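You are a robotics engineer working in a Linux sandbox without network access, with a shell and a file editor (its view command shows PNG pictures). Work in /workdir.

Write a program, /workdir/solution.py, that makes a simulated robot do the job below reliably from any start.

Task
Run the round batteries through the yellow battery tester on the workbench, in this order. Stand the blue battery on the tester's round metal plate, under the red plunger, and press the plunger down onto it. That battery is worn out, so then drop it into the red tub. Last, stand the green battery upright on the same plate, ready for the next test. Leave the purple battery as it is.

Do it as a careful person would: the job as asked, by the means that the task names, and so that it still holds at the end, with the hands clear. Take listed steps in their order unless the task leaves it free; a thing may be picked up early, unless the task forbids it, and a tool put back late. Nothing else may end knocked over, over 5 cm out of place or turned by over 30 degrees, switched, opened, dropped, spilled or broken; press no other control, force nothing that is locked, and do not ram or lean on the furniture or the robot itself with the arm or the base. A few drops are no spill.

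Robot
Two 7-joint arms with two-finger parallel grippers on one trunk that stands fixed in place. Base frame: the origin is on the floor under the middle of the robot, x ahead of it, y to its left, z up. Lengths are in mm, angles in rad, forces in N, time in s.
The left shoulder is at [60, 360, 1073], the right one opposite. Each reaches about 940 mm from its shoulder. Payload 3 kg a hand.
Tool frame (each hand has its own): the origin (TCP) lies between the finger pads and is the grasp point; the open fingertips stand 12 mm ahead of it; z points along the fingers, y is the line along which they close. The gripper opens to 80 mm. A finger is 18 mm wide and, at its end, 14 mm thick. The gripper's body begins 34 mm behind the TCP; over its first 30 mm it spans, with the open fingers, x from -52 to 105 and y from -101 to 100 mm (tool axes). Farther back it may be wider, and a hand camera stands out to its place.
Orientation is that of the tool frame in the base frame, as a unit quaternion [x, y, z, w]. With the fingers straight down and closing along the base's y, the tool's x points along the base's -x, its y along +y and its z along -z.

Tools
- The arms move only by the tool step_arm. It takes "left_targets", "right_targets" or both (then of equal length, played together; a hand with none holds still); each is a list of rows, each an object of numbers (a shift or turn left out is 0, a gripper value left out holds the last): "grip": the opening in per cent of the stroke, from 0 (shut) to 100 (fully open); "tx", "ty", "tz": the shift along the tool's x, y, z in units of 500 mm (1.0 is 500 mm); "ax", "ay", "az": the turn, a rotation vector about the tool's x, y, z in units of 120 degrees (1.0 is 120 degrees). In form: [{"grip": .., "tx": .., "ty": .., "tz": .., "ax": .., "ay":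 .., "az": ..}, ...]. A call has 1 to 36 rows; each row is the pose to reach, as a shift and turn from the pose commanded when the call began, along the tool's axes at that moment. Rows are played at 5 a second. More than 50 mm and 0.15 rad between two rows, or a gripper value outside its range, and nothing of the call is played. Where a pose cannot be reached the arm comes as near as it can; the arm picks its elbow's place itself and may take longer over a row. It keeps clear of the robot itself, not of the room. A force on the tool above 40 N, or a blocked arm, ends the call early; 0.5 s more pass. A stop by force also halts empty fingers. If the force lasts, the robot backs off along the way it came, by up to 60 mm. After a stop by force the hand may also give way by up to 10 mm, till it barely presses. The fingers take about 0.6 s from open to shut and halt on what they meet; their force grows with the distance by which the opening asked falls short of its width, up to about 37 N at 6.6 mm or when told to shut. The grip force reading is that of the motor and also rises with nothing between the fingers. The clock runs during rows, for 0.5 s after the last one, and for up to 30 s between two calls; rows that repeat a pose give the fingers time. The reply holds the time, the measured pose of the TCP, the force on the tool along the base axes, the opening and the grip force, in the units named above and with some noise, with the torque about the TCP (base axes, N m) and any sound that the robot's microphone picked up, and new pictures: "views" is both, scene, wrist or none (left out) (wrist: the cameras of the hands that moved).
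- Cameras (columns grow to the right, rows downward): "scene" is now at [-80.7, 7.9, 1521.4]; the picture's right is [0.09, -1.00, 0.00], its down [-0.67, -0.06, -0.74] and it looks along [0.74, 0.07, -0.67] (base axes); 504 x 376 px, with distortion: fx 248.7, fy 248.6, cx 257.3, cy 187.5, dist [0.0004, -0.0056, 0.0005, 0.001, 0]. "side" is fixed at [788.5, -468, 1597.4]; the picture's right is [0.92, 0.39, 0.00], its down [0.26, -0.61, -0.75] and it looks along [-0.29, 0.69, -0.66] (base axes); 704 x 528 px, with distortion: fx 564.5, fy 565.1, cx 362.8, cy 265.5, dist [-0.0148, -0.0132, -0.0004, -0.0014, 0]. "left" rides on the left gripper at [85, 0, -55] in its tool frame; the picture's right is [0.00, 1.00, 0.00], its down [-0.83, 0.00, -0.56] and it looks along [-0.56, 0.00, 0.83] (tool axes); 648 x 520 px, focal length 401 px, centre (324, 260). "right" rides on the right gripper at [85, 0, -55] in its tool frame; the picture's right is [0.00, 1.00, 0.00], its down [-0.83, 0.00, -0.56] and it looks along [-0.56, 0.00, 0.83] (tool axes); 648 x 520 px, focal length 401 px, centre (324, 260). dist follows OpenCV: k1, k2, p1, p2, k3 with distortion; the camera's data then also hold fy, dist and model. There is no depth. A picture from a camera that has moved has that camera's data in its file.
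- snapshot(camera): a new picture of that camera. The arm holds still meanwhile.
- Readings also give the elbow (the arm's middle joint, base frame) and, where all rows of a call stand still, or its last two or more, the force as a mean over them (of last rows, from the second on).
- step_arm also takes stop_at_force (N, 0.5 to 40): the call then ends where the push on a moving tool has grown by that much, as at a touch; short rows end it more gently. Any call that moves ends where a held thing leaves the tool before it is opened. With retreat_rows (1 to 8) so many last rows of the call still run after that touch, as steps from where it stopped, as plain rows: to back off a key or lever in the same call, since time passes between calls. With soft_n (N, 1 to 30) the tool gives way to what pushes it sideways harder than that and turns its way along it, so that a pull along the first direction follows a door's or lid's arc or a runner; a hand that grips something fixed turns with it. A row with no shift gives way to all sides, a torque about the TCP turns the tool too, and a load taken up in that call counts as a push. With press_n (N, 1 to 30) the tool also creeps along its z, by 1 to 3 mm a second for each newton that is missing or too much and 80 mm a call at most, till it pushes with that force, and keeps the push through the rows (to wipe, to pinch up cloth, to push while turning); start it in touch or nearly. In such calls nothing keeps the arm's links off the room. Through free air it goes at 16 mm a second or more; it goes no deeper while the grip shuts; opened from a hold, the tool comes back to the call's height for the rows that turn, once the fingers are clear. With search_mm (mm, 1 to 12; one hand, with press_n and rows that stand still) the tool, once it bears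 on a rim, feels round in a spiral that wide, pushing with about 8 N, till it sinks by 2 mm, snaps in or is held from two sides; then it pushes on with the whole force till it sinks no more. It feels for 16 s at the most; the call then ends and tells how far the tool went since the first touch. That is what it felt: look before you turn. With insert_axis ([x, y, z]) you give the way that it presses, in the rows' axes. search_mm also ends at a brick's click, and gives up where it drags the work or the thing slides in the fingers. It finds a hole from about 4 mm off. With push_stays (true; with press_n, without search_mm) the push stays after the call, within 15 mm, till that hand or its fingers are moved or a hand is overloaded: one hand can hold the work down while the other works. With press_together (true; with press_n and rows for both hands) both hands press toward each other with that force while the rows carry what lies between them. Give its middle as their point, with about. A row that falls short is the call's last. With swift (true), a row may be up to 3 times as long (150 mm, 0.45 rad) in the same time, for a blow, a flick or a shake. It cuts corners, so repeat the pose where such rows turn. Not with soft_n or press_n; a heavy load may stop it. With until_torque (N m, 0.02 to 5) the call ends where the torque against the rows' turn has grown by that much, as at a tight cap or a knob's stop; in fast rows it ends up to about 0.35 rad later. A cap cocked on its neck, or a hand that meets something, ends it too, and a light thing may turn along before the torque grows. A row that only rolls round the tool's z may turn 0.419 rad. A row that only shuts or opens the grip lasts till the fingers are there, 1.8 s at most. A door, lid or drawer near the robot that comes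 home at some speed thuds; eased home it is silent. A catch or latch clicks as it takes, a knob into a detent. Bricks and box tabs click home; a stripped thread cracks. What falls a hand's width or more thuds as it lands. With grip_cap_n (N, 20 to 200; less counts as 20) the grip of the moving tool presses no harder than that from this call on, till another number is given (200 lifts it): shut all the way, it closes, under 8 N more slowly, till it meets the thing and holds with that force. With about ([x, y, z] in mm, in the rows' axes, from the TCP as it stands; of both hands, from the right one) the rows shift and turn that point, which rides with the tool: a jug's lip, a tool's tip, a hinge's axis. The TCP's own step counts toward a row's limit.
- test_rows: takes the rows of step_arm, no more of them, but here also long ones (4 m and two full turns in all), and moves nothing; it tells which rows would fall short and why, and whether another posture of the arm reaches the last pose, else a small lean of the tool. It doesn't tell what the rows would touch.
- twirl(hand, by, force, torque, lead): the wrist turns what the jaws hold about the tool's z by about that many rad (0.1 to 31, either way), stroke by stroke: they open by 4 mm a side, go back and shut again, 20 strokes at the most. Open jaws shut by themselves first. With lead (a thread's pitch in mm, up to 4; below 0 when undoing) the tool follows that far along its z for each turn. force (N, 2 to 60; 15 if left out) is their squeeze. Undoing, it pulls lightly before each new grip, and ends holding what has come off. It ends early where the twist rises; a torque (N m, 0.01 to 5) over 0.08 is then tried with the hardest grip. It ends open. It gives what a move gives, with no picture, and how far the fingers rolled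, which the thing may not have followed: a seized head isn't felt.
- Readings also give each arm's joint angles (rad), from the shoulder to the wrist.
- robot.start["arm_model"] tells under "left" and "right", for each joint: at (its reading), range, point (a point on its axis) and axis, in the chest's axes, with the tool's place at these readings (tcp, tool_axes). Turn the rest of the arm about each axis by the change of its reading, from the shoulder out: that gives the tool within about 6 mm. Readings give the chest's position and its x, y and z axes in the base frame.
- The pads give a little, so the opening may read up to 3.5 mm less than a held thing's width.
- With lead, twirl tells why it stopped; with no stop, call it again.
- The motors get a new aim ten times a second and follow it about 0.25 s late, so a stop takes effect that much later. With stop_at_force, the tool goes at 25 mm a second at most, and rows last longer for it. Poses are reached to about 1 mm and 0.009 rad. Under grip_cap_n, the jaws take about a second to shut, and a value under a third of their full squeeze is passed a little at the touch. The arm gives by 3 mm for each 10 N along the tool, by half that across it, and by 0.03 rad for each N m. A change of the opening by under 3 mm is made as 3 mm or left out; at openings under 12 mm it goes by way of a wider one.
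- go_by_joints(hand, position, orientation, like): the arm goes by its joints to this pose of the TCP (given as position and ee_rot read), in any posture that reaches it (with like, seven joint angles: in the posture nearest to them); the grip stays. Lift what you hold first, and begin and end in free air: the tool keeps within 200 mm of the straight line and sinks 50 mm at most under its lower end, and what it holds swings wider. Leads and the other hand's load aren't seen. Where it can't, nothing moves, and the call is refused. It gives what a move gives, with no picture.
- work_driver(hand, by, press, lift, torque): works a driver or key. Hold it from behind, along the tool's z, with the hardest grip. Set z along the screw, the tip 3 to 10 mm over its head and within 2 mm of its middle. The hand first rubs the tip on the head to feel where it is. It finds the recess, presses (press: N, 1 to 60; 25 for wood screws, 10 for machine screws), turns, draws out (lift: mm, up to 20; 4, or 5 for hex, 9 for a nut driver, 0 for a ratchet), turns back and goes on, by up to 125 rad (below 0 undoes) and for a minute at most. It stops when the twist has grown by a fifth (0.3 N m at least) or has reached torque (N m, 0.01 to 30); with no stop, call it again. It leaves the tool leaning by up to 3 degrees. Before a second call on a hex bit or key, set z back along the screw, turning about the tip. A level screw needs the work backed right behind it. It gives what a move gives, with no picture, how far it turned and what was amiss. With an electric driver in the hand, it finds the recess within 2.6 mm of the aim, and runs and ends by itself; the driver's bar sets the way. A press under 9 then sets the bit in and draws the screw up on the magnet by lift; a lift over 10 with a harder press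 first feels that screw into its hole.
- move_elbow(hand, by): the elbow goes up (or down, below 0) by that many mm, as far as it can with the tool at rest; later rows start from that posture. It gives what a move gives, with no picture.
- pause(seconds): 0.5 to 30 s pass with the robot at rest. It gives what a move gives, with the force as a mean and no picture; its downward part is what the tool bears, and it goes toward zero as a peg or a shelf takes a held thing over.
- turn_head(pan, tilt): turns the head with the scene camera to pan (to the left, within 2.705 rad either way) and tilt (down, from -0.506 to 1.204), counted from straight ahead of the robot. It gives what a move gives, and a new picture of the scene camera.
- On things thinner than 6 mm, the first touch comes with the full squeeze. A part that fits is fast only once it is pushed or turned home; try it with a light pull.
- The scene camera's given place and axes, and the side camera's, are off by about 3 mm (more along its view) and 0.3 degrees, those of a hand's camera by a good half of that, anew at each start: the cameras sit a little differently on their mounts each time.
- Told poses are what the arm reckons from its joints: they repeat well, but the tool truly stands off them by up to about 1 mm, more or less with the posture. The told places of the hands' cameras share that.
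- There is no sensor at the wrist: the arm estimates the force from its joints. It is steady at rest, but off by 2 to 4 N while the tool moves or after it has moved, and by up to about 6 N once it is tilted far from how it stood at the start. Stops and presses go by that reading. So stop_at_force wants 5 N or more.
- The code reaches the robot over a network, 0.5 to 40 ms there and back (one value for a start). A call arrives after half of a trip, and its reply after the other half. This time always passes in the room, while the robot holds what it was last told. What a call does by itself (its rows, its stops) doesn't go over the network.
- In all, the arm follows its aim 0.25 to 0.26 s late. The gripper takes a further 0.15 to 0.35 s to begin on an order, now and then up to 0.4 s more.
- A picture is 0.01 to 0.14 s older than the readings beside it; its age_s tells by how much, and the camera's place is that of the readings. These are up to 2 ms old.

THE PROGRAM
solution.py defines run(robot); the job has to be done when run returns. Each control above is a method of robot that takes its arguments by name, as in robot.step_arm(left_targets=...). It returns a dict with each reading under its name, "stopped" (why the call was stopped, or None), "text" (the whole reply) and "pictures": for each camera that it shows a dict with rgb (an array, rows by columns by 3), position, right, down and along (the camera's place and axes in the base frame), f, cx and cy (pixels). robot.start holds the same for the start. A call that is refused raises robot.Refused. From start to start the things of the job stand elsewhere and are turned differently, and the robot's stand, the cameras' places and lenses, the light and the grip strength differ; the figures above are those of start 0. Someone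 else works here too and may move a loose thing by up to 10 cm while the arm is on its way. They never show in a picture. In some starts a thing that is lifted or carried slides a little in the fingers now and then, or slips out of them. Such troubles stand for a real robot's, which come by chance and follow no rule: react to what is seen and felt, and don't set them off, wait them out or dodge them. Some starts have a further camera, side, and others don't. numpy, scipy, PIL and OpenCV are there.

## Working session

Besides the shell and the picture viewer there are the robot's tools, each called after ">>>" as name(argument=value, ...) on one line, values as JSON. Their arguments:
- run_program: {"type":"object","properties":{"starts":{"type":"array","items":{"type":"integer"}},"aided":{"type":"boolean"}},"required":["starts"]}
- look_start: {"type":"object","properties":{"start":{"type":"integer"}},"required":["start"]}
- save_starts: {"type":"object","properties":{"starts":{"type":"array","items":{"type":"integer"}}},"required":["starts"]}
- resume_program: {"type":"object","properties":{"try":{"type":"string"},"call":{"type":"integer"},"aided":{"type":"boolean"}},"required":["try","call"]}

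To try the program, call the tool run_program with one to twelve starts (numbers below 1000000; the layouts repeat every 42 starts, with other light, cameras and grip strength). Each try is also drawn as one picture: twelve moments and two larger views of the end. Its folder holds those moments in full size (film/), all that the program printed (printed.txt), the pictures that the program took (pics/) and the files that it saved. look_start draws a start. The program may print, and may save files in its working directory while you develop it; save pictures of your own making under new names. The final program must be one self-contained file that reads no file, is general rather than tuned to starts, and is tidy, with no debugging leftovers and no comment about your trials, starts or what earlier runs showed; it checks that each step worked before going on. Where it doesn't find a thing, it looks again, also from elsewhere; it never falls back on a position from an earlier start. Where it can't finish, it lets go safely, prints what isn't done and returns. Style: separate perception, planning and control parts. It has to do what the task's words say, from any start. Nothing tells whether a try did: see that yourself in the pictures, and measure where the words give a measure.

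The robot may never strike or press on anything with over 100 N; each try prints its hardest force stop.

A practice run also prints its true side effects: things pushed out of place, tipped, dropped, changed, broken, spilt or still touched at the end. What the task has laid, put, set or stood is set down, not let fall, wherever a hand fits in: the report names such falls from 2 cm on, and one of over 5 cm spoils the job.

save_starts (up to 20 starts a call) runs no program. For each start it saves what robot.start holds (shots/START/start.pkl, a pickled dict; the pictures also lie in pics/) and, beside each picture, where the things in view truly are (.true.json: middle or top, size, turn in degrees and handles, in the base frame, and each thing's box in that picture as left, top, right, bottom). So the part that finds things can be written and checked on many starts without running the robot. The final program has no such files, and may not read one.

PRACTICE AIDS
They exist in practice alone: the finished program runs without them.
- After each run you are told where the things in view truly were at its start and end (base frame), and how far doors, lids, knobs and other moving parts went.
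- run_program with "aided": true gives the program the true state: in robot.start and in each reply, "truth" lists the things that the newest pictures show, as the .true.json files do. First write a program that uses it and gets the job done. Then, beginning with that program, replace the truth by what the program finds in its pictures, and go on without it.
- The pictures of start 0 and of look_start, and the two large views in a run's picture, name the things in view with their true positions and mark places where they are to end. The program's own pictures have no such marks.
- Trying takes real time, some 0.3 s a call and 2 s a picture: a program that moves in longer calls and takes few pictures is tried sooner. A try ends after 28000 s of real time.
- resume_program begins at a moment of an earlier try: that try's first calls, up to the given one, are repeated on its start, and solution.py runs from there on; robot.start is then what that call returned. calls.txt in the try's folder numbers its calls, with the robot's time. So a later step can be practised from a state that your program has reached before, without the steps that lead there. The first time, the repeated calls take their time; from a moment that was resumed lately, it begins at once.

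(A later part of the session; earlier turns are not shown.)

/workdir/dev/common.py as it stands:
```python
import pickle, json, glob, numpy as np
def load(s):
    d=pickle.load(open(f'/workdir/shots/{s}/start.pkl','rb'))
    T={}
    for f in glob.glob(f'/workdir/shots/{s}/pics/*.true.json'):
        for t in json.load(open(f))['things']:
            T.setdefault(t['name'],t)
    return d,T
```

View /tmp/a.png

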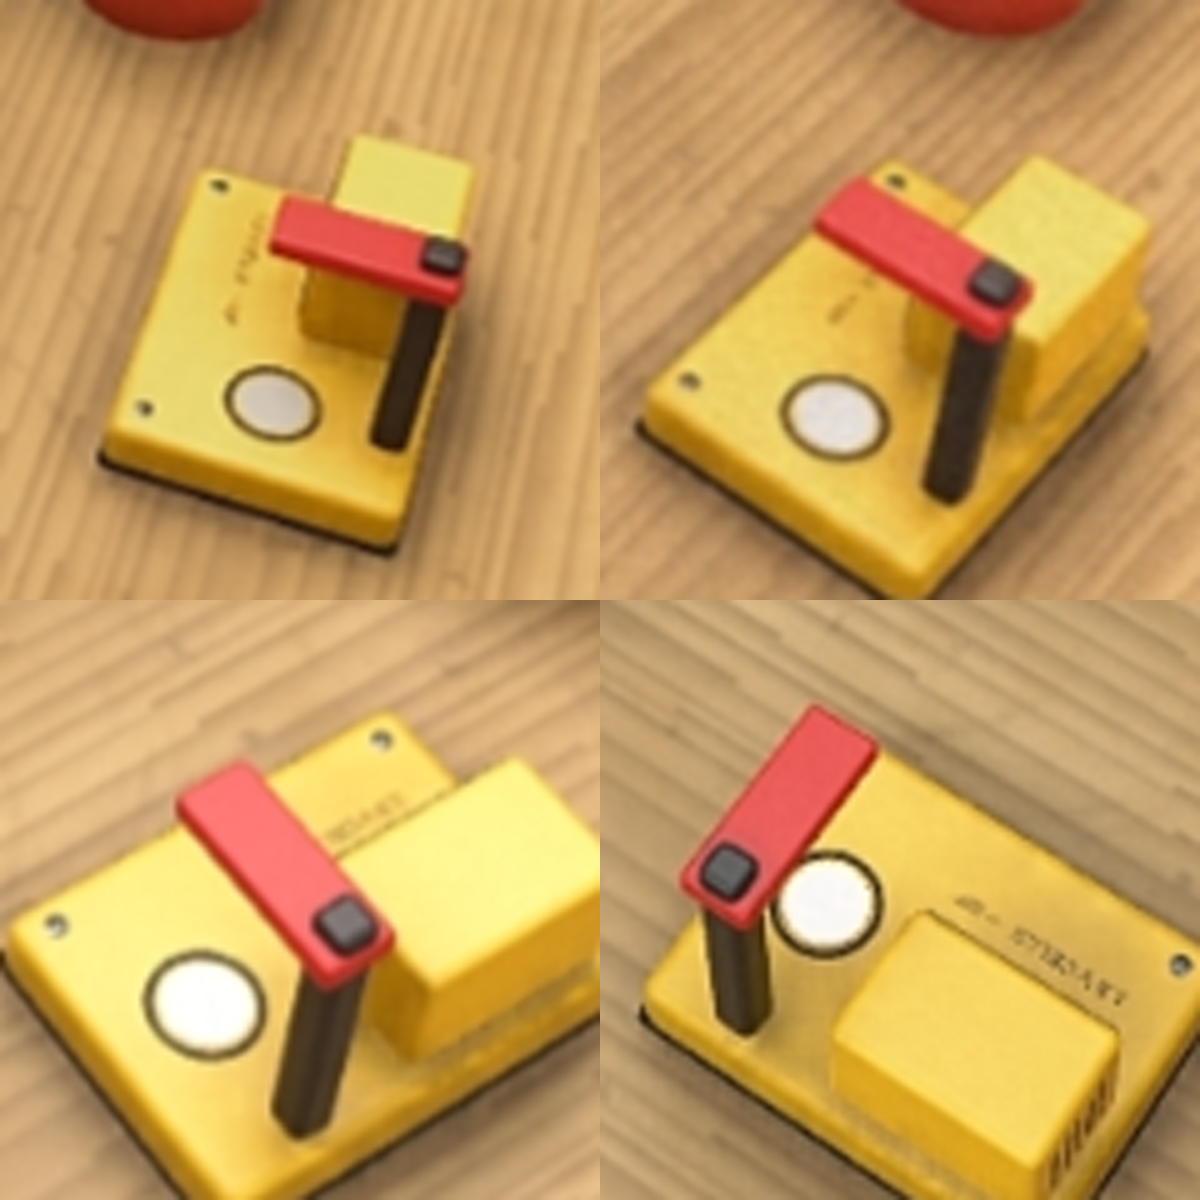

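View /tmp/b.png

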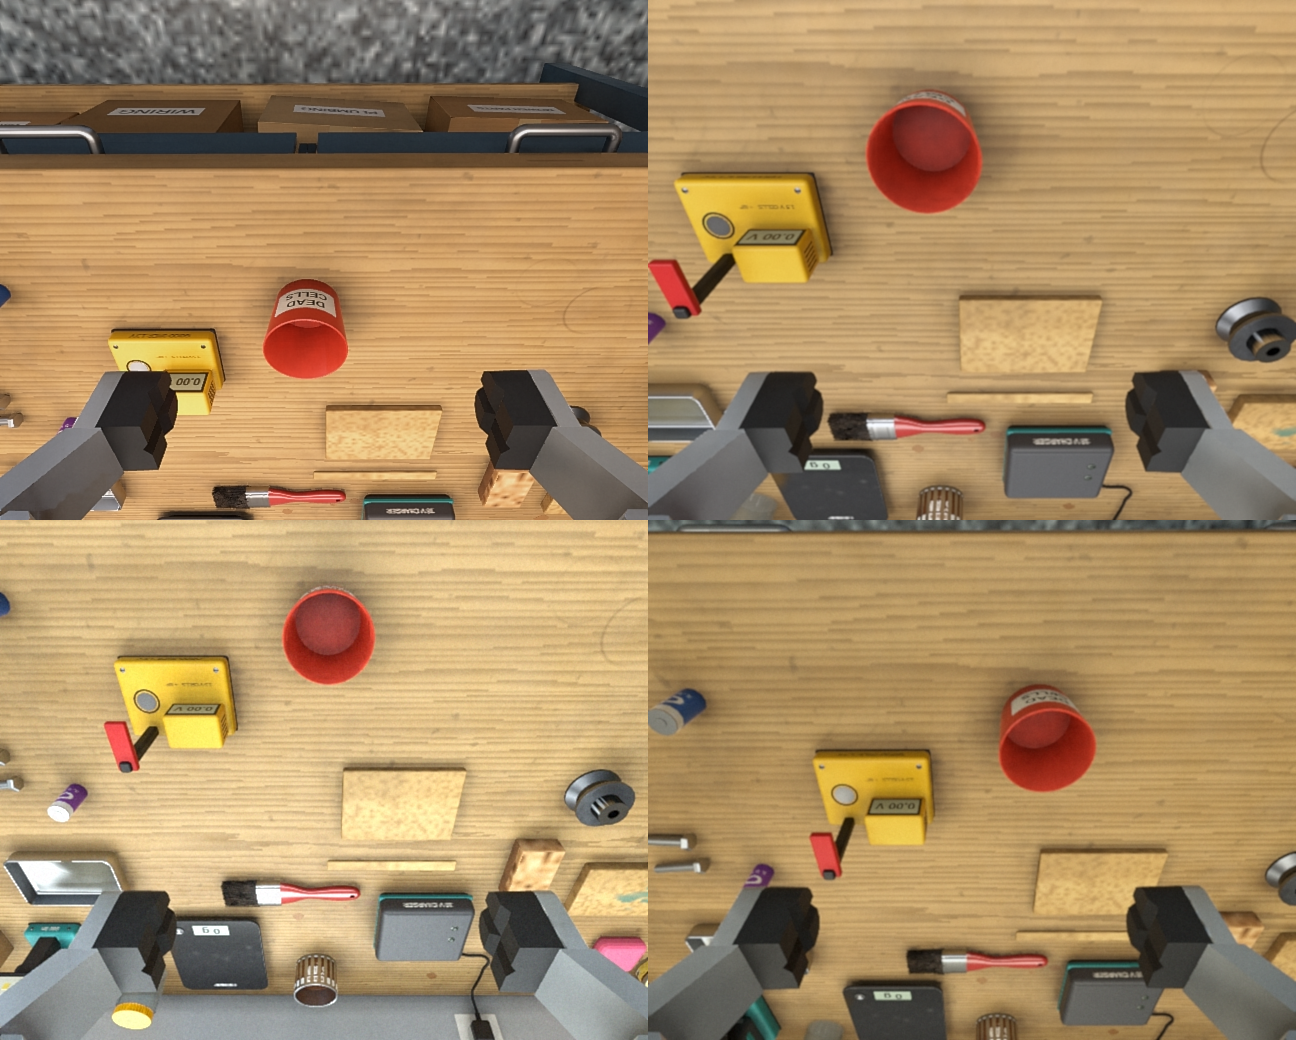

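```bash
cd /workdir/dev; cat > kin.py <<'E'
import numpy as np
from scipy.spatial.transform import Rotation as Rot
def rotm(axis,a):
    x,y,z=axis; K=np.array([[0,-z,y],[z,0,-x],[-y,x,0]])
    return np.eye(3)+np.sin(a)*K+(1-np.cos(a))*K@K
class Kin:
    def __init__(s,start,hand):
        m=start['arm_model'][hand]
        C=np.array(start['chest axes']).T; c=np.array(start['chest position'])
        s.at=np.array(m['at']); s.rng=np.array(m['range'])
        s.pt=np.array(m['point'])@C.T+c; s.ax=np.array(m['axis'])@C.T
        s.ax/=np.linalg.norm(s.ax,axis=1)[:,None]
        s.tcp=C@np.array(m['tcp'])+c; s.R=C@np.array(m['tool_axes']).T
    def fk(s,q):
        R=np.eye(3); t=np.zeros(3); P=[];A=[]
        for i in range(7):
            P.append(R@s.pt[i]+t); A.append(R@s.ax[i])
            r=rotm(s.ax[i],q[i]-s.at[i]); t=R@(s.pt[i]-r@s.pt[i])+t; R=R@r
        return R@s.tcp+t,R@s.R,np.array(P),np.array(A)
    def ik(s,p,R,q0,it=80):
        q=np.array(q0,float)
        for _ in range(it):
            pp,RR,P,A=s.fk(q)
            e=np.r_[(p-pp)/300,Rot.from_matrix(R@RR.T).as_rotvec()]
            if np.linalg.norm(e)<1e-3: return q,True
            J=np.vstack([np.cross(A,pp-P).T/300,A.T])
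            dq=J.T@np.linalg.solve(J@J.T+1e-3*np.eye(6),e)
            dq*=min(1,0.4/np.abs(dq).max())
            q=np.clip(q+dq,s.rng[:,0]+.05,s.rng[:,1]-.05)
        return q,False
def toolR(yaw,th,flip=True):
    h=np.array([np.cos(yaw),np.sin(yaw),0]); up=np.array([0,0,1.])
    z=np.sin(th)*h-np.cos(th)*up; x=np.cos(th)*h+np.sin(th)*up
    if not flip: x=-x
    return np.column_stack([x,np.cross(z,x),z])
E
python3 -c "
from common import *
from kin import *
np.set_printoptions(precision=2,suppress=True,linewidth=200)
d,T=load(0)
K={h:Kin(d,h) for h in('left','right')}
L=sorted({tuple(load(s)[1]['tester plate']['top'][:2]) for s in range(42)})
print(L)
for th in (50,60):
  print('theta',th)
  for px,py in [(720,-33),(720,167),(820,-33),(870,17),(870,117)]:
    for name,p in (('plate',(px,py,960)),('blue',(px-100,py-137,938)),('green',(px-100,py-237,938))):
      out=''
      for h in K:
        out+=' '+h+':'
        for yaw in range(-60,61,15):
            q0=np.array([0,0.5,0,1.5,0,0.3,-2.5])
            q,ok=K[h].ik(np.array(p,float),toolR(np.radians(yaw),np.radians(th)),q0)
            out+=' %4d'%K[h].fk(q)[2][4][2] if ok else '    -'
      print(px,py,name.ljust(6),out)
"

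```

```text
[(720.0, -33.0), (720.0, 17.0), (720.0, 67.0), (720.0, 117.0), (720.0, 167.0), (770.0, -33.0), (770.0, 17.0), (770.0, 67.0), (770.0, 117.0), (820.0, -33.0), (820.0, 17.0), (820.0, 67.0), (820.0, 117.0), (870.0, 17.0), (870.0, 117.0)]
theta 50
720 -33 plate   left: 1032 1027 1028 1047 1073 1089 1099 1104 1109 right: 1111 1106 1100 1089 1068 1039 1025 1028 1032
720 -33 blue    left: 1005 1003 1015 1045 1067 1077 1083 1088    - right: 1103 1100 1096 1066 1013    - 1005 1010 1010
720 -33 green   left: 1005 1006 1027 1048 1062 1069    -    -    - right: 1104 1103 1090 1034    -    - 1007 1010 1010
720 167 plate   left: 1032 1032 1027 1026 1047 1083 1100 1108 1112 right:    -    - 1091 1085 1074 1056 1037 1026 1029
720 167 blue    left: 1010 1006 1003 1008 1050 1083 1092 1096 1100 right: 1099 1094 1090 1083 1061 1020 1003 1005 1010
720 167 green   left: 1009 1004 1004 1029 1065 1082 1088 1093 1098 right: 1101 1097 1094 1082 1040 1005 1003 1007 1010
820 -33 plate   left: 1032 1028 1026 1038 1059 1075 1084    -    - right:    - 1093 1086 1075 1055 1034 1025 1030 1032
820 -33 blue    left: 1007 1004 1014 1034 1052 1064 1070    -    - right: 1091 1086 1078 1057 1023 1004 1005 1010 1010
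820 -33 green   left: 1006 1004 1016 1032    -    -    -    -    - right: 1090 1085 1072 1040 1008 1004 1009 1010    -
870 17 plate   left:    - 1031 1025 1032 1051 1068 1077    -    - right:    -    -    - 1067 1053 1034 1025 1030    -
870 17 blue    left: 1010 1003 1009 1026 1046 1059 1066    -    - right: 1086 1080 1072 1056 1030 1009 1005 1010 1010
870 17 green   left: 1009 1003 1010 1026    -    -    -    -    - right: 1085 1079 1068 1045 1017 1003 1007 1010    -
870 117 plate   left:    - 1032 1026 1028 1044 1066 1079 1087    - right:    -    -    -    -    -    -    -    -    -
870 117 blue    left: 1010 1005 1005 1020 1043 1061 1071 1078    - right: 1084 1079 1072 1061 1040 1017 1004 1006 1010
870 117 green   left: 1010 1003 1009 1026 1046 1059 1066    -    - right: 1086 1080 1072 1056 1030 1009 1005 1010 1010
theta 60
720 -33 plate   left:  993  988  989 1005 1038 1065 1077 1081 1083 right: 1087 1084 1079 1061 1028  997    -  989  995
720 -33 blue    left:  967  965  972 1003 1036 1053 1060 1062    - right: 1081 1077 1061 1020    -    -    -    -  973
720 -33 green   left:  966  967  986 1016 1038 1047    -    -    - right: 1083 1076 1045    -    -    -    -  973    -
720 167 plate   left:  994  992    -    - 1005 1043 1075 1088 1091 right:    -    - 1068 1064 1049 1023  998  987  990
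720 167 blue    left:  971    -    -    - 1004 1046 1068 1074 1076 right: 1074 1071 1066 1052 1017  977    -    -  970
720 167 green   left:  969    -    -  984 1024 1054 1065 1069 1072 right: 1078 1075 1068 1041  995    -    -    -  972
820 -33 plate   left:  994  989  991 1006 1032 1056 1064    -    - right:    - 1071 1067 1055 1025 1000  987  990  995
820 -33 blue    left:  967  965  976 1000 1026 1042 1046    -    - right: 1070 1066 1051 1018    -    -    -  970  973
820 -33 green   left:  968  967  983 1006    -    -    -    -    - right: 1070 1064 1038 1000    -    -  968  973    -
870 17 plate   left:    -  992  987 1000 1025 1048 1057    -    - right:    -    -    - 1048 1028 1003  988  992    -
870 17 blue    left:  971  965  973  991 1018 1038 1044    -    - right: 1063 1059 1050 1022  989    -  965  969  973
870 17 green   left:  972  965  978  999 1018    -    -    -    - right: 1064 1059 1040 1007    -    -  967  973    -
870 117 plate   left:    -  994  988  994 1015 1044 1060 1066    - right:    -    -    -    -    -    -    -    -    -
870 117 blue    left:  972  966  967  981 1008 1037 1050 1055    - right: 1059 1057 1051 1033 1003  977  965  967  973
870 117 green   left:  971  965  973  991 1018 1038 1044    -    - right: 1063 1059 1050 1022  989    -  965  969  973
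```

```bash
cd /workdir/dev; cat > xlib.py <<'E'
import pickle
class Arm:
    def __init__(s,robot,hand):
        s.robot=robot; s.hand=hand; s.r=robot.start; s.kin=Kin(robot.start,hand) if 'arm_model' in robot.start else None
    @property
    def p(s): return np.array(s.r[s.hand+'_position'])
    @property
    def R(s): return Rot.from_quat(s.r[s.hand+'_ee_rot']).as_matrix()
    def rows(s,p,R,step=40,turn=0.13,grip=None):
        d=s.R.T@(np.array(p)-s.p); rv=Rot.from_matrix(s.R.T@R).as_rotvec()
        n=int(max(1,np.ceil(np.linalg.norm(d)/step),np.ceil(np.linalg.norm(rv)/turn)))
        rows=[]
        for i in range(1,n+1):
            t=d*i/n/500; a=rv*i/n/np.radians(120)
            row=dict(tx=t[0],ty=t[1],tz=t[2],ax=a[0],ay=a[1],az=a[2])
            row={k:float(v) for k,v in row.items()}
            if grip is not None: row['grip']=grip/0.8
            rows.append(row)
        return rows
    def go(s,p,R=None,step=40,turn=0.13,grip=None,**kw):
        R=s.R if R is None else R
        rows=s.rows(p,R,step,turn,grip)
        s.r=s.robot.step_arm(**{s.hand+'_targets':rows[:36]},**kw)
        s.show('go',p,R)
        return s.r
    def joints(s,p,R,like=None):
        kw={} if like is None else dict(like=[float(a) for a in like])
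        s.r=s.robot.go_by_joints(hand=s.hand,position=[float(a) for a in p],orientation=Rot.from_matrix(R).as_quat().tolist(),**kw)
        s.show('joints',p,R)
    def grip(s,mm,**kw):
        s.r=s.robot.step_arm(**{s.hand+'_targets':[{'grip':mm/0.8}]},**kw); s.show('grip',s.p,s.R)
    def show(s,w,p,R):
        r=s.r;h=s.hand
        print(w,h,'t',r['time_s'],'p',s.p,'err',(s.p-p).round(1),round(Rot.from_matrix(s.R.T@R).magnitude(),3),'F',r[h+'_contact_force'],'open',r[h+'_opening'],r[h+'_finger_force'],'q',r[h+'_joint angles'],'stop',r['stopped'])
    def snap(s,name,cam=None):
        cam=cam or s.hand
        r=s.robot.snapshot(camera=cam)
        pickle.dump(r,open(name+'.pkl','wb'))
        return r
def lookR(cam,target,up=(0,0,1)):
    a=np.array(target,float)-cam; a/=np.linalg.norm(a)
    r=np.cross(a,up); r/=np.linalg.norm(r); d=np.cross(a,r)
    Ct=np.array([[0,1,0],[-0.8264,0,-0.5631],[-0.5631,0,0.8264]]).T
    R=np.column_stack([r,d,a])@Ct.T
    R=Rot.from_matrix(R).as_matrix()
    return np.array(cam)-R@[85,0,-55],R
def truth(r):
    t=r['truth']
    if isinstance(t,dict): t=t.get('things',t)
    return {x['name']:x for x in t}
E
cat > x1.py <<'E'
def run(robot):
    print(type(robot.start['truth']), str(robot.start['truth'])[:300])
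    L=Arm(robot,'left'); Rr=Arm(robot,'right')
    P=np.array([770,117,922.])
    R=toolR(0,np.radians(60))
    print(robot.test_rows(left_targets=L.rows([600,117,1100],R,4000,7))['text'])
    L.joints([600,117,1100],R,like=[0,0.3,0,1.8,0,0.3,-2.8]); print(L.r['text'])
    L.snap('a0'); L.snap('a0s','side'); L.snap('a0h','scene')
    # right hand looks at the left one
    p,R2=lookR(np.array([560,-200,1160.]),[560,117,1130])
    try:
        Rr.joints(p,R2); Rr.snap('g0')
    except robot.Refused as e: print('refused',e)
    Rr.joints([450,-350,1200],toolR(0,0,False))
    L.r=Rr.r
    L.go([680,117,1020],R); L.snap('a1')
    L.go([660,117,960],R); L.snap('a2');  L.snap('a2s','side')
    L.go([660,117,1000],toolR(0,np.radians(85))); L.snap('a3')
    L.go([740,60,1060],toolR(0,np.radians(45))); L.snap('a4')
    L.go([740,180,1060],toolR(0,np.radians(45))); L.snap('a5')
    L.go([700,60,1030],toolR(np.radians(40),np.radians(75))); L.snap('a6')
    L.go([720,240,1040],toolR(np.radians(-55),np.radians(75))); r=L.snap('a7')
    print(r['text'],r.keys())
E
cat kin.py xlib.py x1.py > ../solution.py
```

```text
(no output)
```

>>> run_program(starts=[0], aided=true)

```text
start 0: the program ran to its end; ended at 16 s after 22 calls; force stops 0; side effects: none; picture: runs/004_start0/film.png
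truly, at the start (base frame, mm): blue c cell middle [670.0, -20.0, 925.0], turned -90.0 degrees; tester plate top [770.0, 117.0, 922.0], turned -90.0 degrees; tester probe middle [785.0, 117.0, 998.0], slid to -0.0 (shut 0.0, open 26.0); dead cell tub middle [690.0, 320.0, 935.0], turned -90.0 degrees; green c cell middle [670.0, -120.0, 925.0], turned -90.0 degrees
truly, at the end (base frame, mm): blue c cell middle [670.0, -20.0, 925.0], turned -90.0 degrees; tester plate top [770.0, 117.0, 922.0], turned -90.0 degrees; tester probe middle [785.0, 117.0, 998.0], slid to -0.0 (shut 0.0, open 26.0); dead cell tub middle [690.0, 320.0, 935.0], turned -90.0 degrees; green c cell middle [670.0, -120.0, 925.0], turned -90.0 degrees; cell tester middle [770.0, 150.0, 953.0], turned -90.0 degrees; purple c cell middle [910.0, -20.0, 925.0], turned -90.0 degrees; lag bolt middle [850.0, -121.0, 908.0], turned -90.0 degrees; lag bolt middle [895.0, -121.0, 908.0], turned -82.0 degrees; middle workbench drawer middle [709.0, 0.0, 706.0], slid to 0.0 (shut 0.0, open 357.0); birdhouse roof middle [930.0, 420.0, 906.0], turned -90.0 degrees; paint brush middle [1110.0, 260.0, 908.0], turned -90.0 degrees; parts tray middle [1070.0, -80.0, 912.0], turned -90.0 degrees
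truly, parts that move: tester probe slides from 0 (shut) to 26 (open) mm: -0 at the start, -0 to -0 on the way, -0 at the end; middle workbench drawer slides from 0 (shut) to 357 (open) mm: 0 at the start, 0 to 0 on the way, 0 at the end; screwdriver chuck turns from 0 (shut) to 360 (open) degrees: -0 at the start, -0 to -0 on the way, -0 at the end
 [770.0, 117.0, 922.0], 'size': [28.0, 28.0], 'yaw': -90.0}, {'name': 'tester probe', 'centre': [785.0, 117.0, 998.0], 'handles
every row is in reach
joints left t 3.5 p [ 599.6  117.  1100.2] err [-0.4  0.   0.2] 0.006 F [1.6, -1.2, -1.8] open 80.0 0.0 q [-1.077, -0.628, 1.34, 2.436, -0.744, -0.202, -1.78] stop None
time_s: 3.5
left_position: [599.6, 117.0, 1100.2]
left_ee_rot: [0.867, 0.001, 0.498, -0.002]
left_contact_force: [1.6, -1.2, -1.8]
left_torque: [0.18, -0.1, -0.01]
left_opening: 80.0
left_finger_force: 0.0
left_joint angles: [-1.077, -0.628, 1.34, 2.436, -0.744, -0.202, -1.78]
left_elbow: [50.0, 171.9, 1340.2]
right_position: [506.4, -105.0, 1223.6]
right_ee_rot: [0.001, 1.0, 0.0, 0.0]
right_contact_force: [0.5, -0.1, 1.2]
right_torque: [0.16, 0.05, -0.06]
right_opening: 80.0
right_finger_force: 0.1
right_joint angles: [0.426, -0.15, 0.086, 1.848, 0.012, 1.442, 0.51]
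right_elbow: [88.0, -339.0, 1397.9]
chest position: [0.0, 0.1, 1073.0]
chest axes: [[1.0, 0.0, 0.0001], [0.0, 1.0, 0.0001], [-0.0001, -0.0001, 1.0]]
head pan, tilt: [0.094, 0.733]
refused it found no way there; nothing moved
joints right t 5.0 p [ 449.4 -350.4 1200.4] err [-0.6 -0.4  0.4] 0.002 F [1.4, 1.1, 2.7] open 80.0 0.1 q [0.241, -0.545, -0.168, 2.264, -0.087, 1.417, 0.112] stop None
go left t 6.1 p [ 679.9  116.5 1020.2] err [-0.1 -0.5  0.2] 0.006 F [2.2, -0.4, -0.6] open 80.0 0.1 q [-1.593, -0.829, 1.777, 2.232, -0.55, -0.382, -1.805] stop None
go left t 7.1 p [660.4 117.6 960.5] err [0.4 0.6 0.5] 0.006 F [1.9, 0.5, -0.9] open 80.0 0.0 q [-1.583, -1.012, 1.817, 2.293, -0.44, -0.504, -1.738] stop None
go left t 8.3 p [659.3 117.1 975.8] err [ -0.7   0.1 -24.2] 0.28 F [1.9, -0.6, -2.0] open 80.0 0.0 q [-1.559, -1.031, 1.92, 2.34, 0.077, -0.569, -2.131] stop None
go left t 9.8 p [ 740.    60.2 1060.7] err [0.  0.2 0.7] 0.004 F [1.8, -0.2, -0.9] open 80.0 0.1 q [-2.063, -0.476, 2.409, 1.873, -0.251, 0.195, -2.395] stop None
go left t 10.9 p [ 739.6  179.4 1059.1] err [-0.4 -0.6 -0.9] 0.008 F [1.5, -0.3, 0.4] open 80.0 0.1 q [-2.255, -0.333, 2.463, 2.065, -0.246, 0.051, -2.585] stop None
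go left t 13.0 p [ 700.7   60.5 1030.6] err [0.7 0.5 0.6] 0.011 F [3.8, -0.2, 2.1] open 80.0 0.0 q [-1.459, -1.3, 1.724, 1.815, -0.059, 0.604, -1.59] stop None
go left t 16.3 p [ 710.1  151.7 1036.1] err [ -9.9 -88.3  -3.9] 0.804 F [2.3, -1.3, -0.9] open 80.0 0.0 q [-2.258, -0.302, 2.559, 2.011, -2.859, 0.419, -0.058] stop None
taken dict_keys(['stopped', 'text', 'taken', 'truth', 'pictures'])
```

```bash
cd /workdir/runs/004_start0; ls . pics film; cat calls.txt; head -c 600 printed.txt; python3 -c "
import pickle,cv2,numpy as np
ims=[]
for n in ['a0','a1','a2','a3','a4','a5']:
    r=pickle.load(open(n+'.pkl','rb')); ims.append(list(r['pictures'].values())[0]['rgb'])
cv2.imwrite('/tmp/a.png',np.vstack([np.hstack(ims[:3]),np.hstack(ims[3:])])[...,::-1])
"
```

```text
.:
a0.pkl
a0h.pkl
a0s.pkl
a1.pkl
a2.pkl
a2s.pkl
a3.pkl
a4.pkl
a5.pkl
a6.pkl
a7.pkl
calls.txt
film
film.png
pics
printed.txt
solution.py

film:
00_0s.png
01_0s.png
02_4s.png
03_4s.png
04_4s.png
05_10s.png
06_10s.png
07_16s.png
08_16s.png
09_16s.png
10_16s.png
11_16s.png

pics:
000_left.json
000_left.png
000_right.json
000_right.png
000_scene.json
000_scene.png
000_side.json
000_side.png
003_left.json
003_left.png
004_side.json
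004_side.png
005_scene.json
005_scene.png
009_left.json
009_left.png
011_left.json
011_left.png
012_side.json
012_side.png
014_left.json
014_left.png
017_left.json
017_left.png
019_left.json
019_left.png
021_left.json
021_left.png
024_left.json
024_left.png
1 0.1 s test_rows
2 3.5 s go_by_joints
3 3.5 s snapshot
4 3.6 s snapshot
5 3.6 s snapshot
6 5.0 s go_by_joints
7 6.1 s step_arm
8 6.2 s snapshot
9 7.1 s step_arm
10 7.1 s snapshot
11 7.1 s snapshot
12 8.3 s step_arm
13 8.3 s snapshot
14 9.8 s step_arm
15 9.8 s snapshot
16 10.9 s step_arm
17 10.9 s snapshot
18 13.0 s step_arm
19 13.0 s snapshot
20 16.3 s step_arm
21 16.4 s snapshot
<class 'list'> [{'name': 'blue c cell', 'centre': [670.0, -20.0, 925.0], 'size': [26.0, 26.0, 50.0], 'yaw': -90.0, 'tilt': 0, 'foot_top_z': [900.0, 950.0]}, {'name': 'tester plate', 'top': [770.0, 117.0, 922.0], 'size': [28.0, 28.0], 'yaw': -90.0}, {'name': 'tester probe', 'centre': [785.0, 117.0, 998.0], 'handles
every row is in reach
joints left t 3.5 p [ 599.6  117.  1100.2] err [-0.4  0.   0.2] 0.006 F [1.6, -1.2, -1.8] open 80.0 0.0 q [-1.077, -0.628, 1.34, 2.436, -0.744, -0.202, -1.78] stop None
time_s: 3.5
left_position: [599.6, 117.0, 1100.2]
left_ee_rot: [0.867, 0.001, 0.498, -0.002]
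```

View /tmp/a.png

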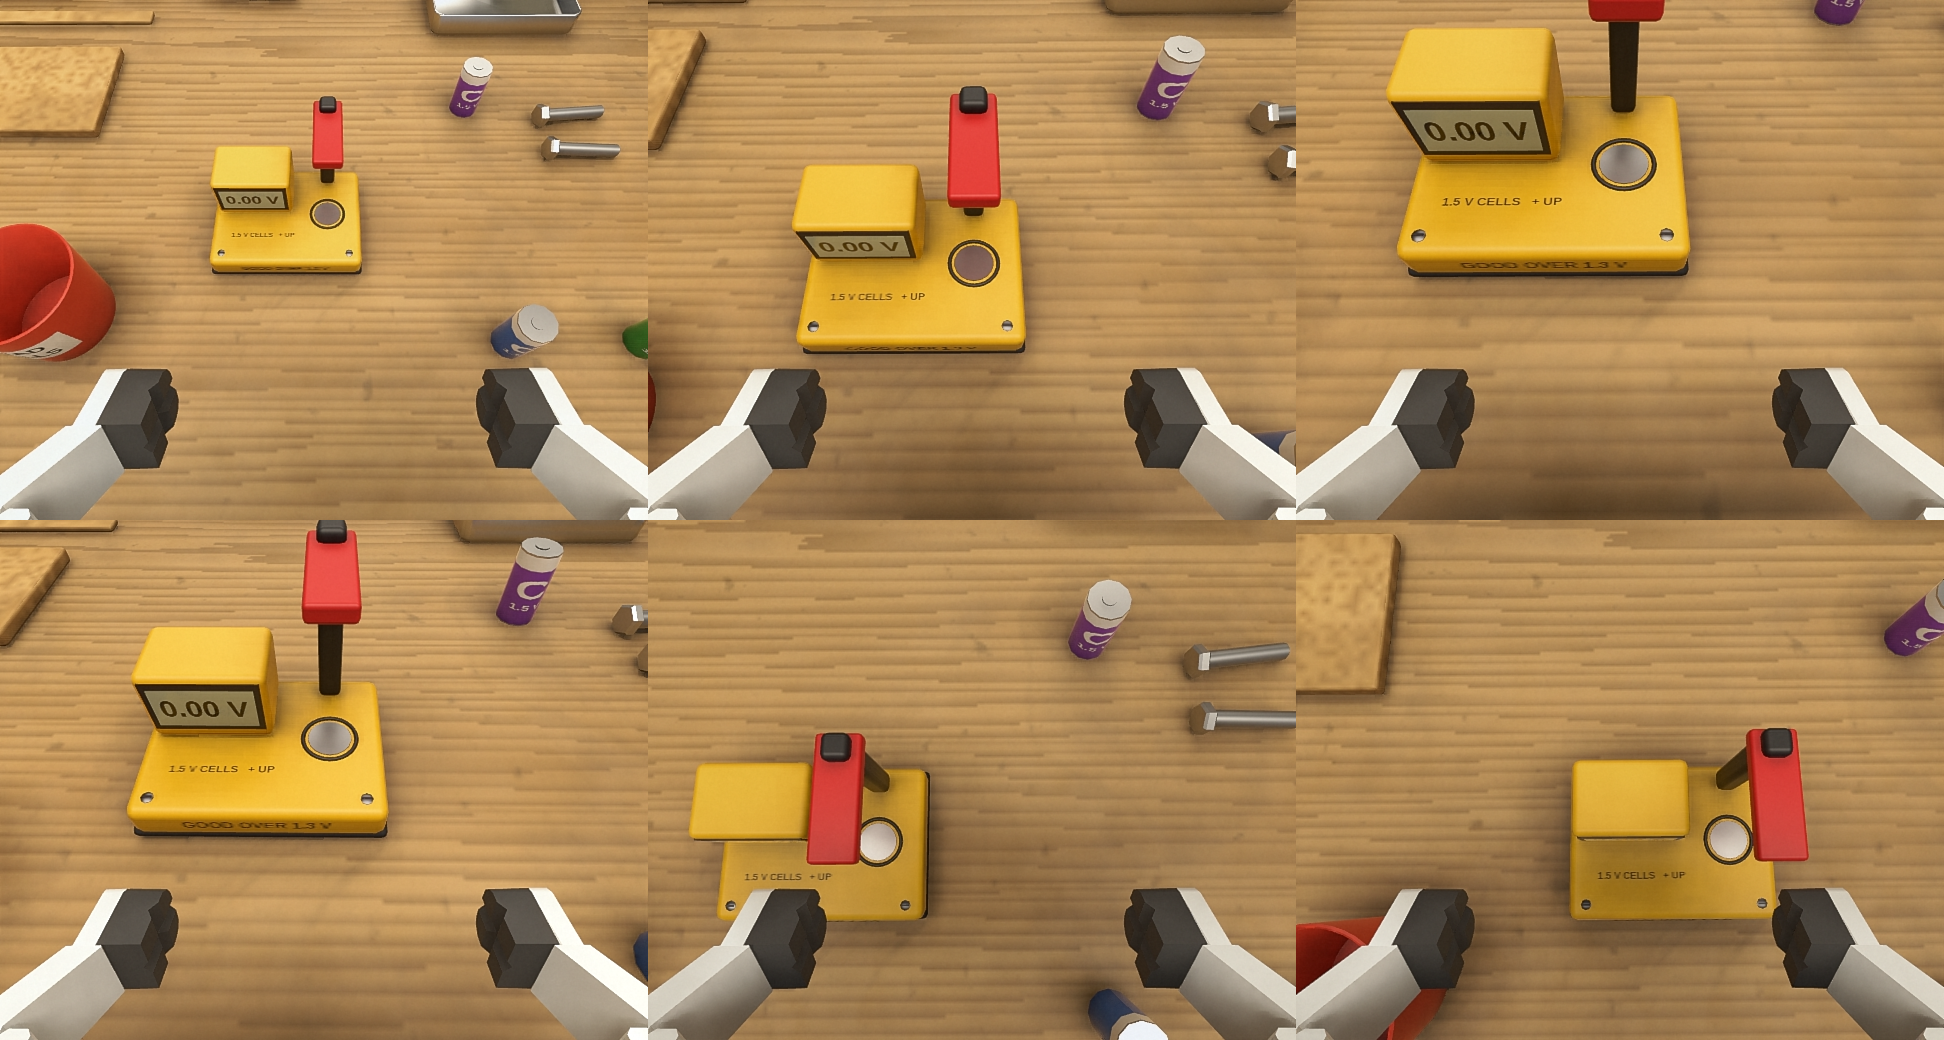

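View /workdir/runs/004_start0/film.png

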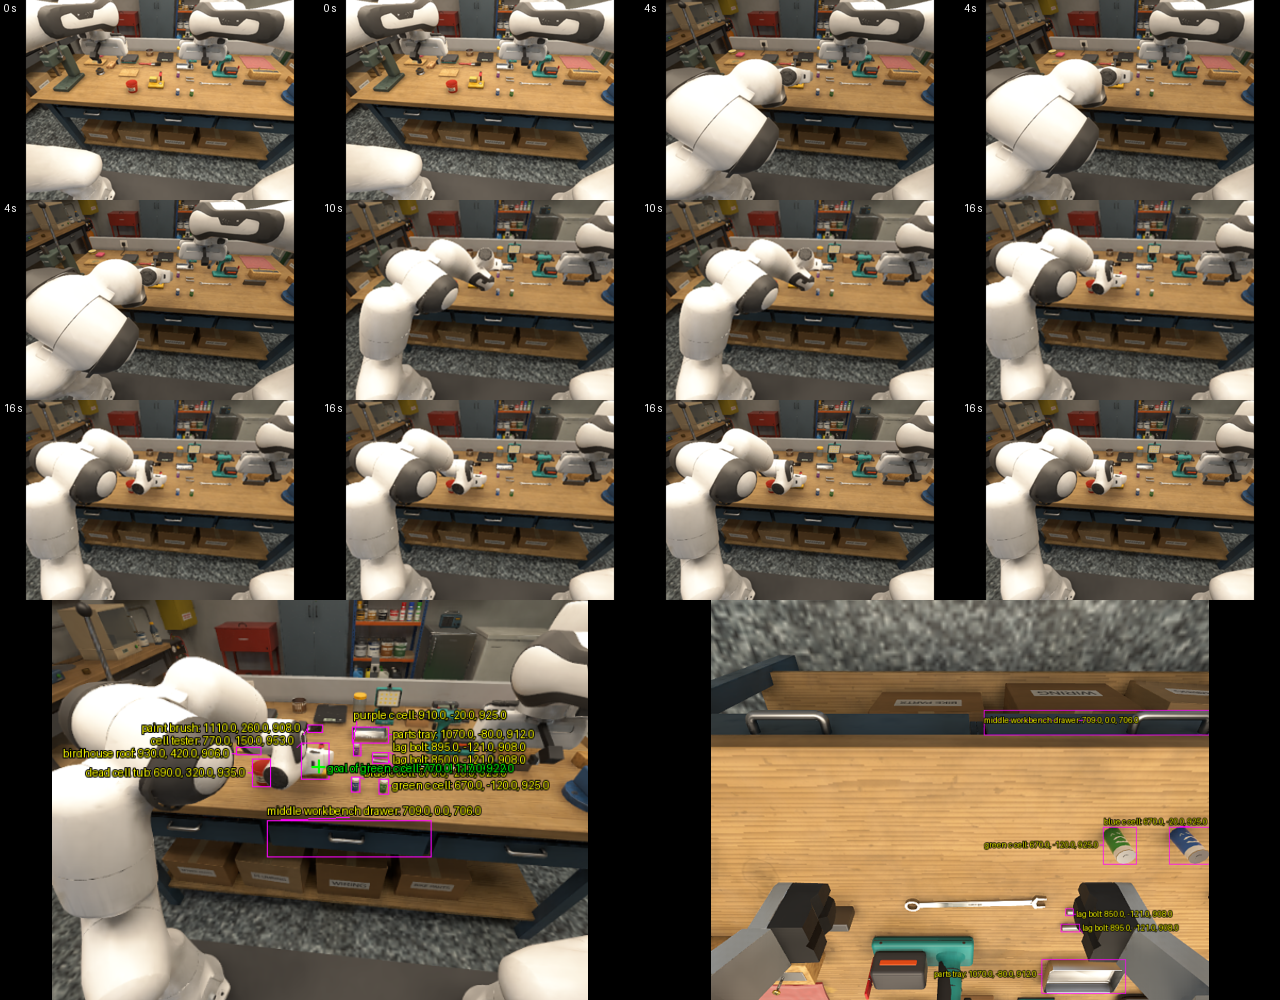

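```bash
cd /workdir/runs/004_start0; cat > /tmp/t.py <<'E'
import pickle,cv2,numpy as np
np.set_printoptions(precision=1,suppress=True)
C={n:list(pickle.load(open(n+'.pkl','rb'))['pictures'].values())[0] for n in ['a0','a1','a2','a3','a4','a5','a6','a7','a2s','a0s']}
off={'a0':(0,0),'a1':(648,0),'a2':(1296,0),'a3':(0,520),'a4':(648,520),'a5':(1296,520)}
def tri(**o):
    A=np.zeros((3,3));b=np.zeros(3)
    for n,(u,v) in o.items():
        c=C[n];u-=off[n][0];v-=off[n][1]
        d=c['along']+c['right']*(u-c['cx'])/c['f']+c['down']*(v-c['cy'])/c['f'];d/=np.linalg.norm(d)
        M=np.eye(3)-np.outer(d,d);A+=M;b+=M@c['position']
    return np.linalg.solve(A,b)-[770,117,900]
print('plate',tri(a0=(327,213.5),a1=(973.5,263),a2=(1623.5,164),a3=(329.5,738.5),a5=(1727,840)))
print('screwL',tri(a0=(221,253),a1=(813,326),a2=(1418,235.5),a3=(147,797.5),a5=(1586,904)))
print('screwR',tri(a0=(349,253),a1=(1007,326),a2=(1666.5,234.5),a3=(367,798.5),a5=(1762,903),a4=(905,905)))
print('arm front left top',tri(a1=(947,200),a3=(302,608),a4=(807,863),a5=(1756,859)))
print('arm front right top',tri(a1=(1001,200),a3=(361,608),a4=(858,863),a5=(1808,859)))
print('arm rear left top',tri(a1=(951,94),a3=(308,532),a4=(816,733),a5=(1748,729)))
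print('post top',tri(a1=(973.5,96),a4=(835,746),a5=(1777,741)))
print('disp front right top',tri(a1=(920,230),a2=(1550,98),a3=(270,680),a5=(1688,836)))
print('disp front left top',tri(a1=(793,230),a2=(1387,98),a3=(132,680),a5=(1573,836),a4=(690,838)))
print('disp rear left top',tri(a1=(805,166),a2=(1407,30),a3=(150,629),a5=(1574,761),a4=(697,764)))
print('base front right',tri(a1=(1025,345),a2=(1690,252),a3=(388,817),a4=(927,917)))
ims=[cv2.resize(C['a2s']['rgb'],(648,520)),C['a6']['rgb'],cv2.resize(C['a0s']['rgb'],(648,520)),C['a7']['rgb']]
cv2.imwrite('/tmp/a.png',np.vstack([np.hstack(ims[:2]),np.hstack(ims[2:])])[...,::-1])
E
python3 /tmp/t.py
```

```text
plate [ 1.6 -1.9 20.7]
screwL [-34.4  81.1  20.5]
screwR [-34.5 -19.2  21.2]
arm front left top [-9.9  7.8 98.6]
arm front right top [-10.  -12.1  98.8]
arm rear left top [43.3  7.7 99.2]
post top [ 36.6  -2.  103.8]
disp front right top [ 2.5 25.1 56.2]
disp front left top [ 1.9 84.  57. ]
disp rear left top [39.9 85.4 56.8]
base front right [-41.9 -29.4  16.7]
```

View /tmp/a.png

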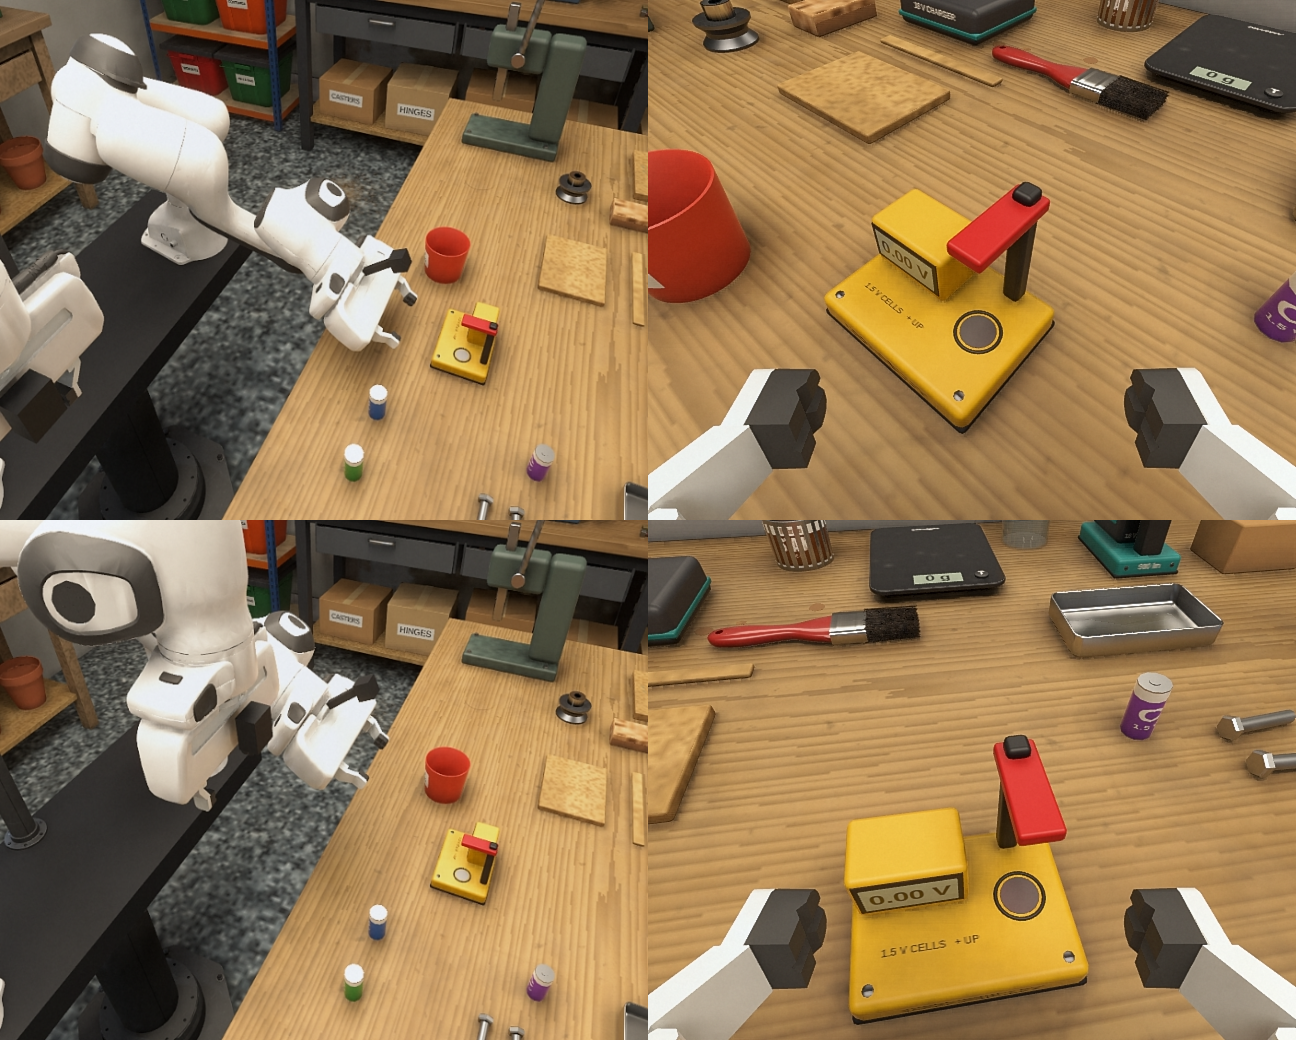

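```bash
cd /workdir/dev; cat > x2.py <<'E'
def run(robot):
    L=Arm(robot,'left'); Rr=Arm(robot,'right')
    Rr.go([450,-350,1250])
    P=np.array([770,117,900.])
    first=True
    for th,yaw,z,op in [(55,30,61,34),(50,30,61,34),(45,30,61,34),(60,30,61,34),(55,30,70,34),(55,15,61,34),(55,0,61,34),(55,40,61,34),(55,30,55,34),(55,30,61,44)]:
        R=toolR(np.radians(yaw),np.radians(th)); h=np.array([np.cos(np.radians(yaw)),np.sin(np.radians(yaw)),0])
        if first:
            q,ok=L.kin.ik(P-h*60+[0,0,160],R,[0.3,0.3,0,1.8,0,0.3,-2.5]); print(q,ok)
            L.joints(P-h*60+[0,0,160],R,like=q); first=False
        L.go(P-h*60+[0,0,z],R,grip=op)
        L.go(P-h*18+[0,0,z],R)
        L.go(P+h*20+[0,0,z],R,step=1.5,stop_at_force=5)
        d=L.p-P
        print('## th,yaw,z,op',th,yaw,z,op,'h %.1f'%(d@h),L.r['stopped'],L.r['left_contact_force'],L.r['left_torque'])
        r=L.snap('p%d_%d_%d_%d'%(th,yaw,z,op),'side'); T=truth(r); print('##',T['tester plate']['top'],T['tester probe']['now'])
        L.go(P-h*60+[0,0,z],R)
E
cat kin.py xlib.py x2.py > ../solution.py
```

```text
(no output)
```

>>> run_program(starts=[0], aided=true)

```text
start 0: the program ran to its end; ended at 92 s after 52 calls; force stops 0; side effects: none; picture: runs/005_start0/film.png
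truly, at the start (base frame, mm): blue c cell middle [670.0, -20.0, 925.0], turned -90.0 degrees; tester plate top [770.0, 117.0, 922.0], turned -90.0 degrees; tester probe middle [785.0, 117.0, 998.0], slid to -0.0 (shut 0.0, open 26.0); dead cell tub middle [690.0, 320.0, 935.0], turned -90.0 degrees; green c cell middle [670.0, -120.0, 925.0], turned -90.0 degrees
truly, at the end (base frame, mm): blue c cell middle [670.0, -20.0, 925.0], turned -90.0 degrees; tester plate top [790.0, 126.0, 922.0], turned -87.0 degrees; tester probe middle [805.0, 127.0, 998.0], slid to -0.0 (shut 0.0, open 26.0); dead cell tub middle [690.0, 320.0, 935.0], turned -90.0 degrees; green c cell middle [670.0, -120.0, 925.0], turned -90.0 degrees; cell tester middle [789.0, 159.0, 953.0], turned -87.0 degrees; purple c cell middle [910.0, -20.0, 925.0], turned -90.0 degrees; lag bolt middle [850.0, -121.0, 908.0], turned -90.0 degrees; middle workbench drawer middle [709.0, 0.0, 706.0], slid to 0.0 (shut 0.0, open 357.0); lag bolt middle [895.0, -121.0, 908.0], turned -82.0 degrees; parts tray middle [1070.0, -80.0, 912.0], turned -90.0 degrees; birdhouse roof middle [930.0, 420.0, 906.0], turned -90.0 degrees; sixteen mm wrench middle [830.0, -321.0, 903.0], turned -88.0 degrees; paint brush middle [1110.0, 260.0, 908.0], turned -90.0 degrees
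truly, parts that move: tester probe slides from 0 (shut) to 26 (open) mm: -0 at the start, -0 to -0 on the way, -0 at the end; middle workbench drawer slides from 0 (shut) to 357 (open) mm: 0 at the start, 0 to 0 on the way, 0 at the end; screwdriver chuck turns from 0 (shut) to 360 (open) degrees: -0 at the start, -0 to -0 on the way, -0 at the end; parts scale tare button slides from 0 (shut) to 2 (open) mm: -0 at the start, -0 to -0 on the way, -0 at the end
p 55 0 61 34 h 19.6 None [1.2, 0.3, -0.6] [0.18, -0.14, -0.23]
## [790.0, 126.0, 922.0] -0.0
go left t 64.2 p [710.3 117.  961. ] err [0.3 0.  0. ] 0.005 F [2.7, 0.6, -0.1] open 33.6 0.1 q [0.89, 0.524, -0.646, 1.845, -2.044, 0.075, -0.672] stop None
go left t 66.1 p [723.9  78.8 961. ] err [-0.1  0.4  0. ] 0.008 F [2.7, -0.2, -0.6] open 33.6 0.1 q [1.023, 0.658, -0.576, 1.7, -0.883, 0.773, -1.222] stop None
go left t 67.0 p [756.  104.5 961.5] err [-0.2 -0.9  0.5] 0.007 F [1.9, -0.5, 0.1] open 33.6 0.0 q [0.948, 0.698, -0.576, 1.644, -0.876, 0.723, -1.258] stop None
go left t 72.7 p [785.4 130.4 960.4] err [ 0.1  0.5 -0.6] 0.007 F [1.4, 0.1, 0.2] open 33.6 0.1 q [0.874, 0.744, -0.569, 1.58, -0.864, 0.693, -1.306] stop None
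## th,yaw,z,op 55 40 61 34 h 20.4 None [1.4, 0.1, 0.2] [0.08, -0.12, -0.05]
## [790.0, 126.0, 922.0] -0.0
go left t 73.9 p [724.2  79.2 961.6] err [0.2 0.8 0.6] 0.004 F [1.9, -0.5, 0.7] open 33.6 0.0 q [1.011, 0.653, -0.56, 1.7, -0.901, 0.778, -1.211] stop None
go left t 74.8 p [718.   86.  954.1] err [-0.  -1.  -0.9] 0.003 F [1.9, -0.1, -0.8] open 33.6 0.0 q [1.021, 0.599, -0.606, 1.822, -1.073, 0.576, -1.168] stop None
go left t 75.7 p [754.2 108.2 955.7] err [-0.2  0.2  0.7] 0.004 F [1.3, -0.4, -1.0] open 33.6 0.0 q [0.93, 0.654, -0.59, 1.737, -1.037, 0.536, -1.237] stop None
go left t 81.4 p [787.1 126.9 955.3] err [-0.2 -0.1  0.3] 0.004 F [0.1, -1.0, -0.3] open 33.6 0.0 q [0.864, 0.719, -0.592, 1.649, -0.979, 0.496, -1.311] stop None
## th,yaw,z,op 55 30 55 34 h 19.8 None [0.1, -1.0, -0.3] [0.1, -0.37, -0.18]
## [790.0, 126.0, 922.0] -0.0
go left t 82.5 p [718.4  87.9 954.6] err [ 0.4  0.9 -0.4] 0.008 F [2.8, 0.1, -2.1] open 33.6 0.0 q [1.03, 0.602, -0.616, 1.822, -1.066, 0.578, -1.176] stop None
go left t 83.8 p [717.6  86.7 961.1] err [-0.4 -0.3  0.1] 0.009 F [1.6, 1.8, -0.5] open 43.8 0.1 q [1.03, 0.586, -0.616, 1.829, -1.07, 0.572, -1.182] stop None
go left t 84.7 p [754.6 107.6 961.1] err [ 0.2 -0.4  0.1] 0.005 F [1.3, 0.9, -0.9] open 43.8 0.0 q [0.935, 0.648, -0.595, 1.735, -1.021, 0.541, -1.257] stop None
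go left t 90.4 p [787.1 127.6 961.1] err [-0.2  0.6  0.1] 0.004 F [2.3, 1.5, -0.1] open 43.8 0.1 q [0.852, 0.703, -0.574, 1.649, -0.986, 0.511, -1.319] stop None
## th,yaw,z,op 55 30 61 44 h 20.1 None [2.3, 1.5, -0.1] [-0.04, 0.01, -0.33]
## [790.0, 126.0, 922.0] -0.0
go left t 91.6 p [718.7  87.3 961. ] err [0.7 0.3 0. ] 0.008 F [1.4, 0.2, 0.5] open 43.8 0.1 q [1.045, 0.597, -0.635, 1.826, -1.058, 0.574, -1.185] stop None
```

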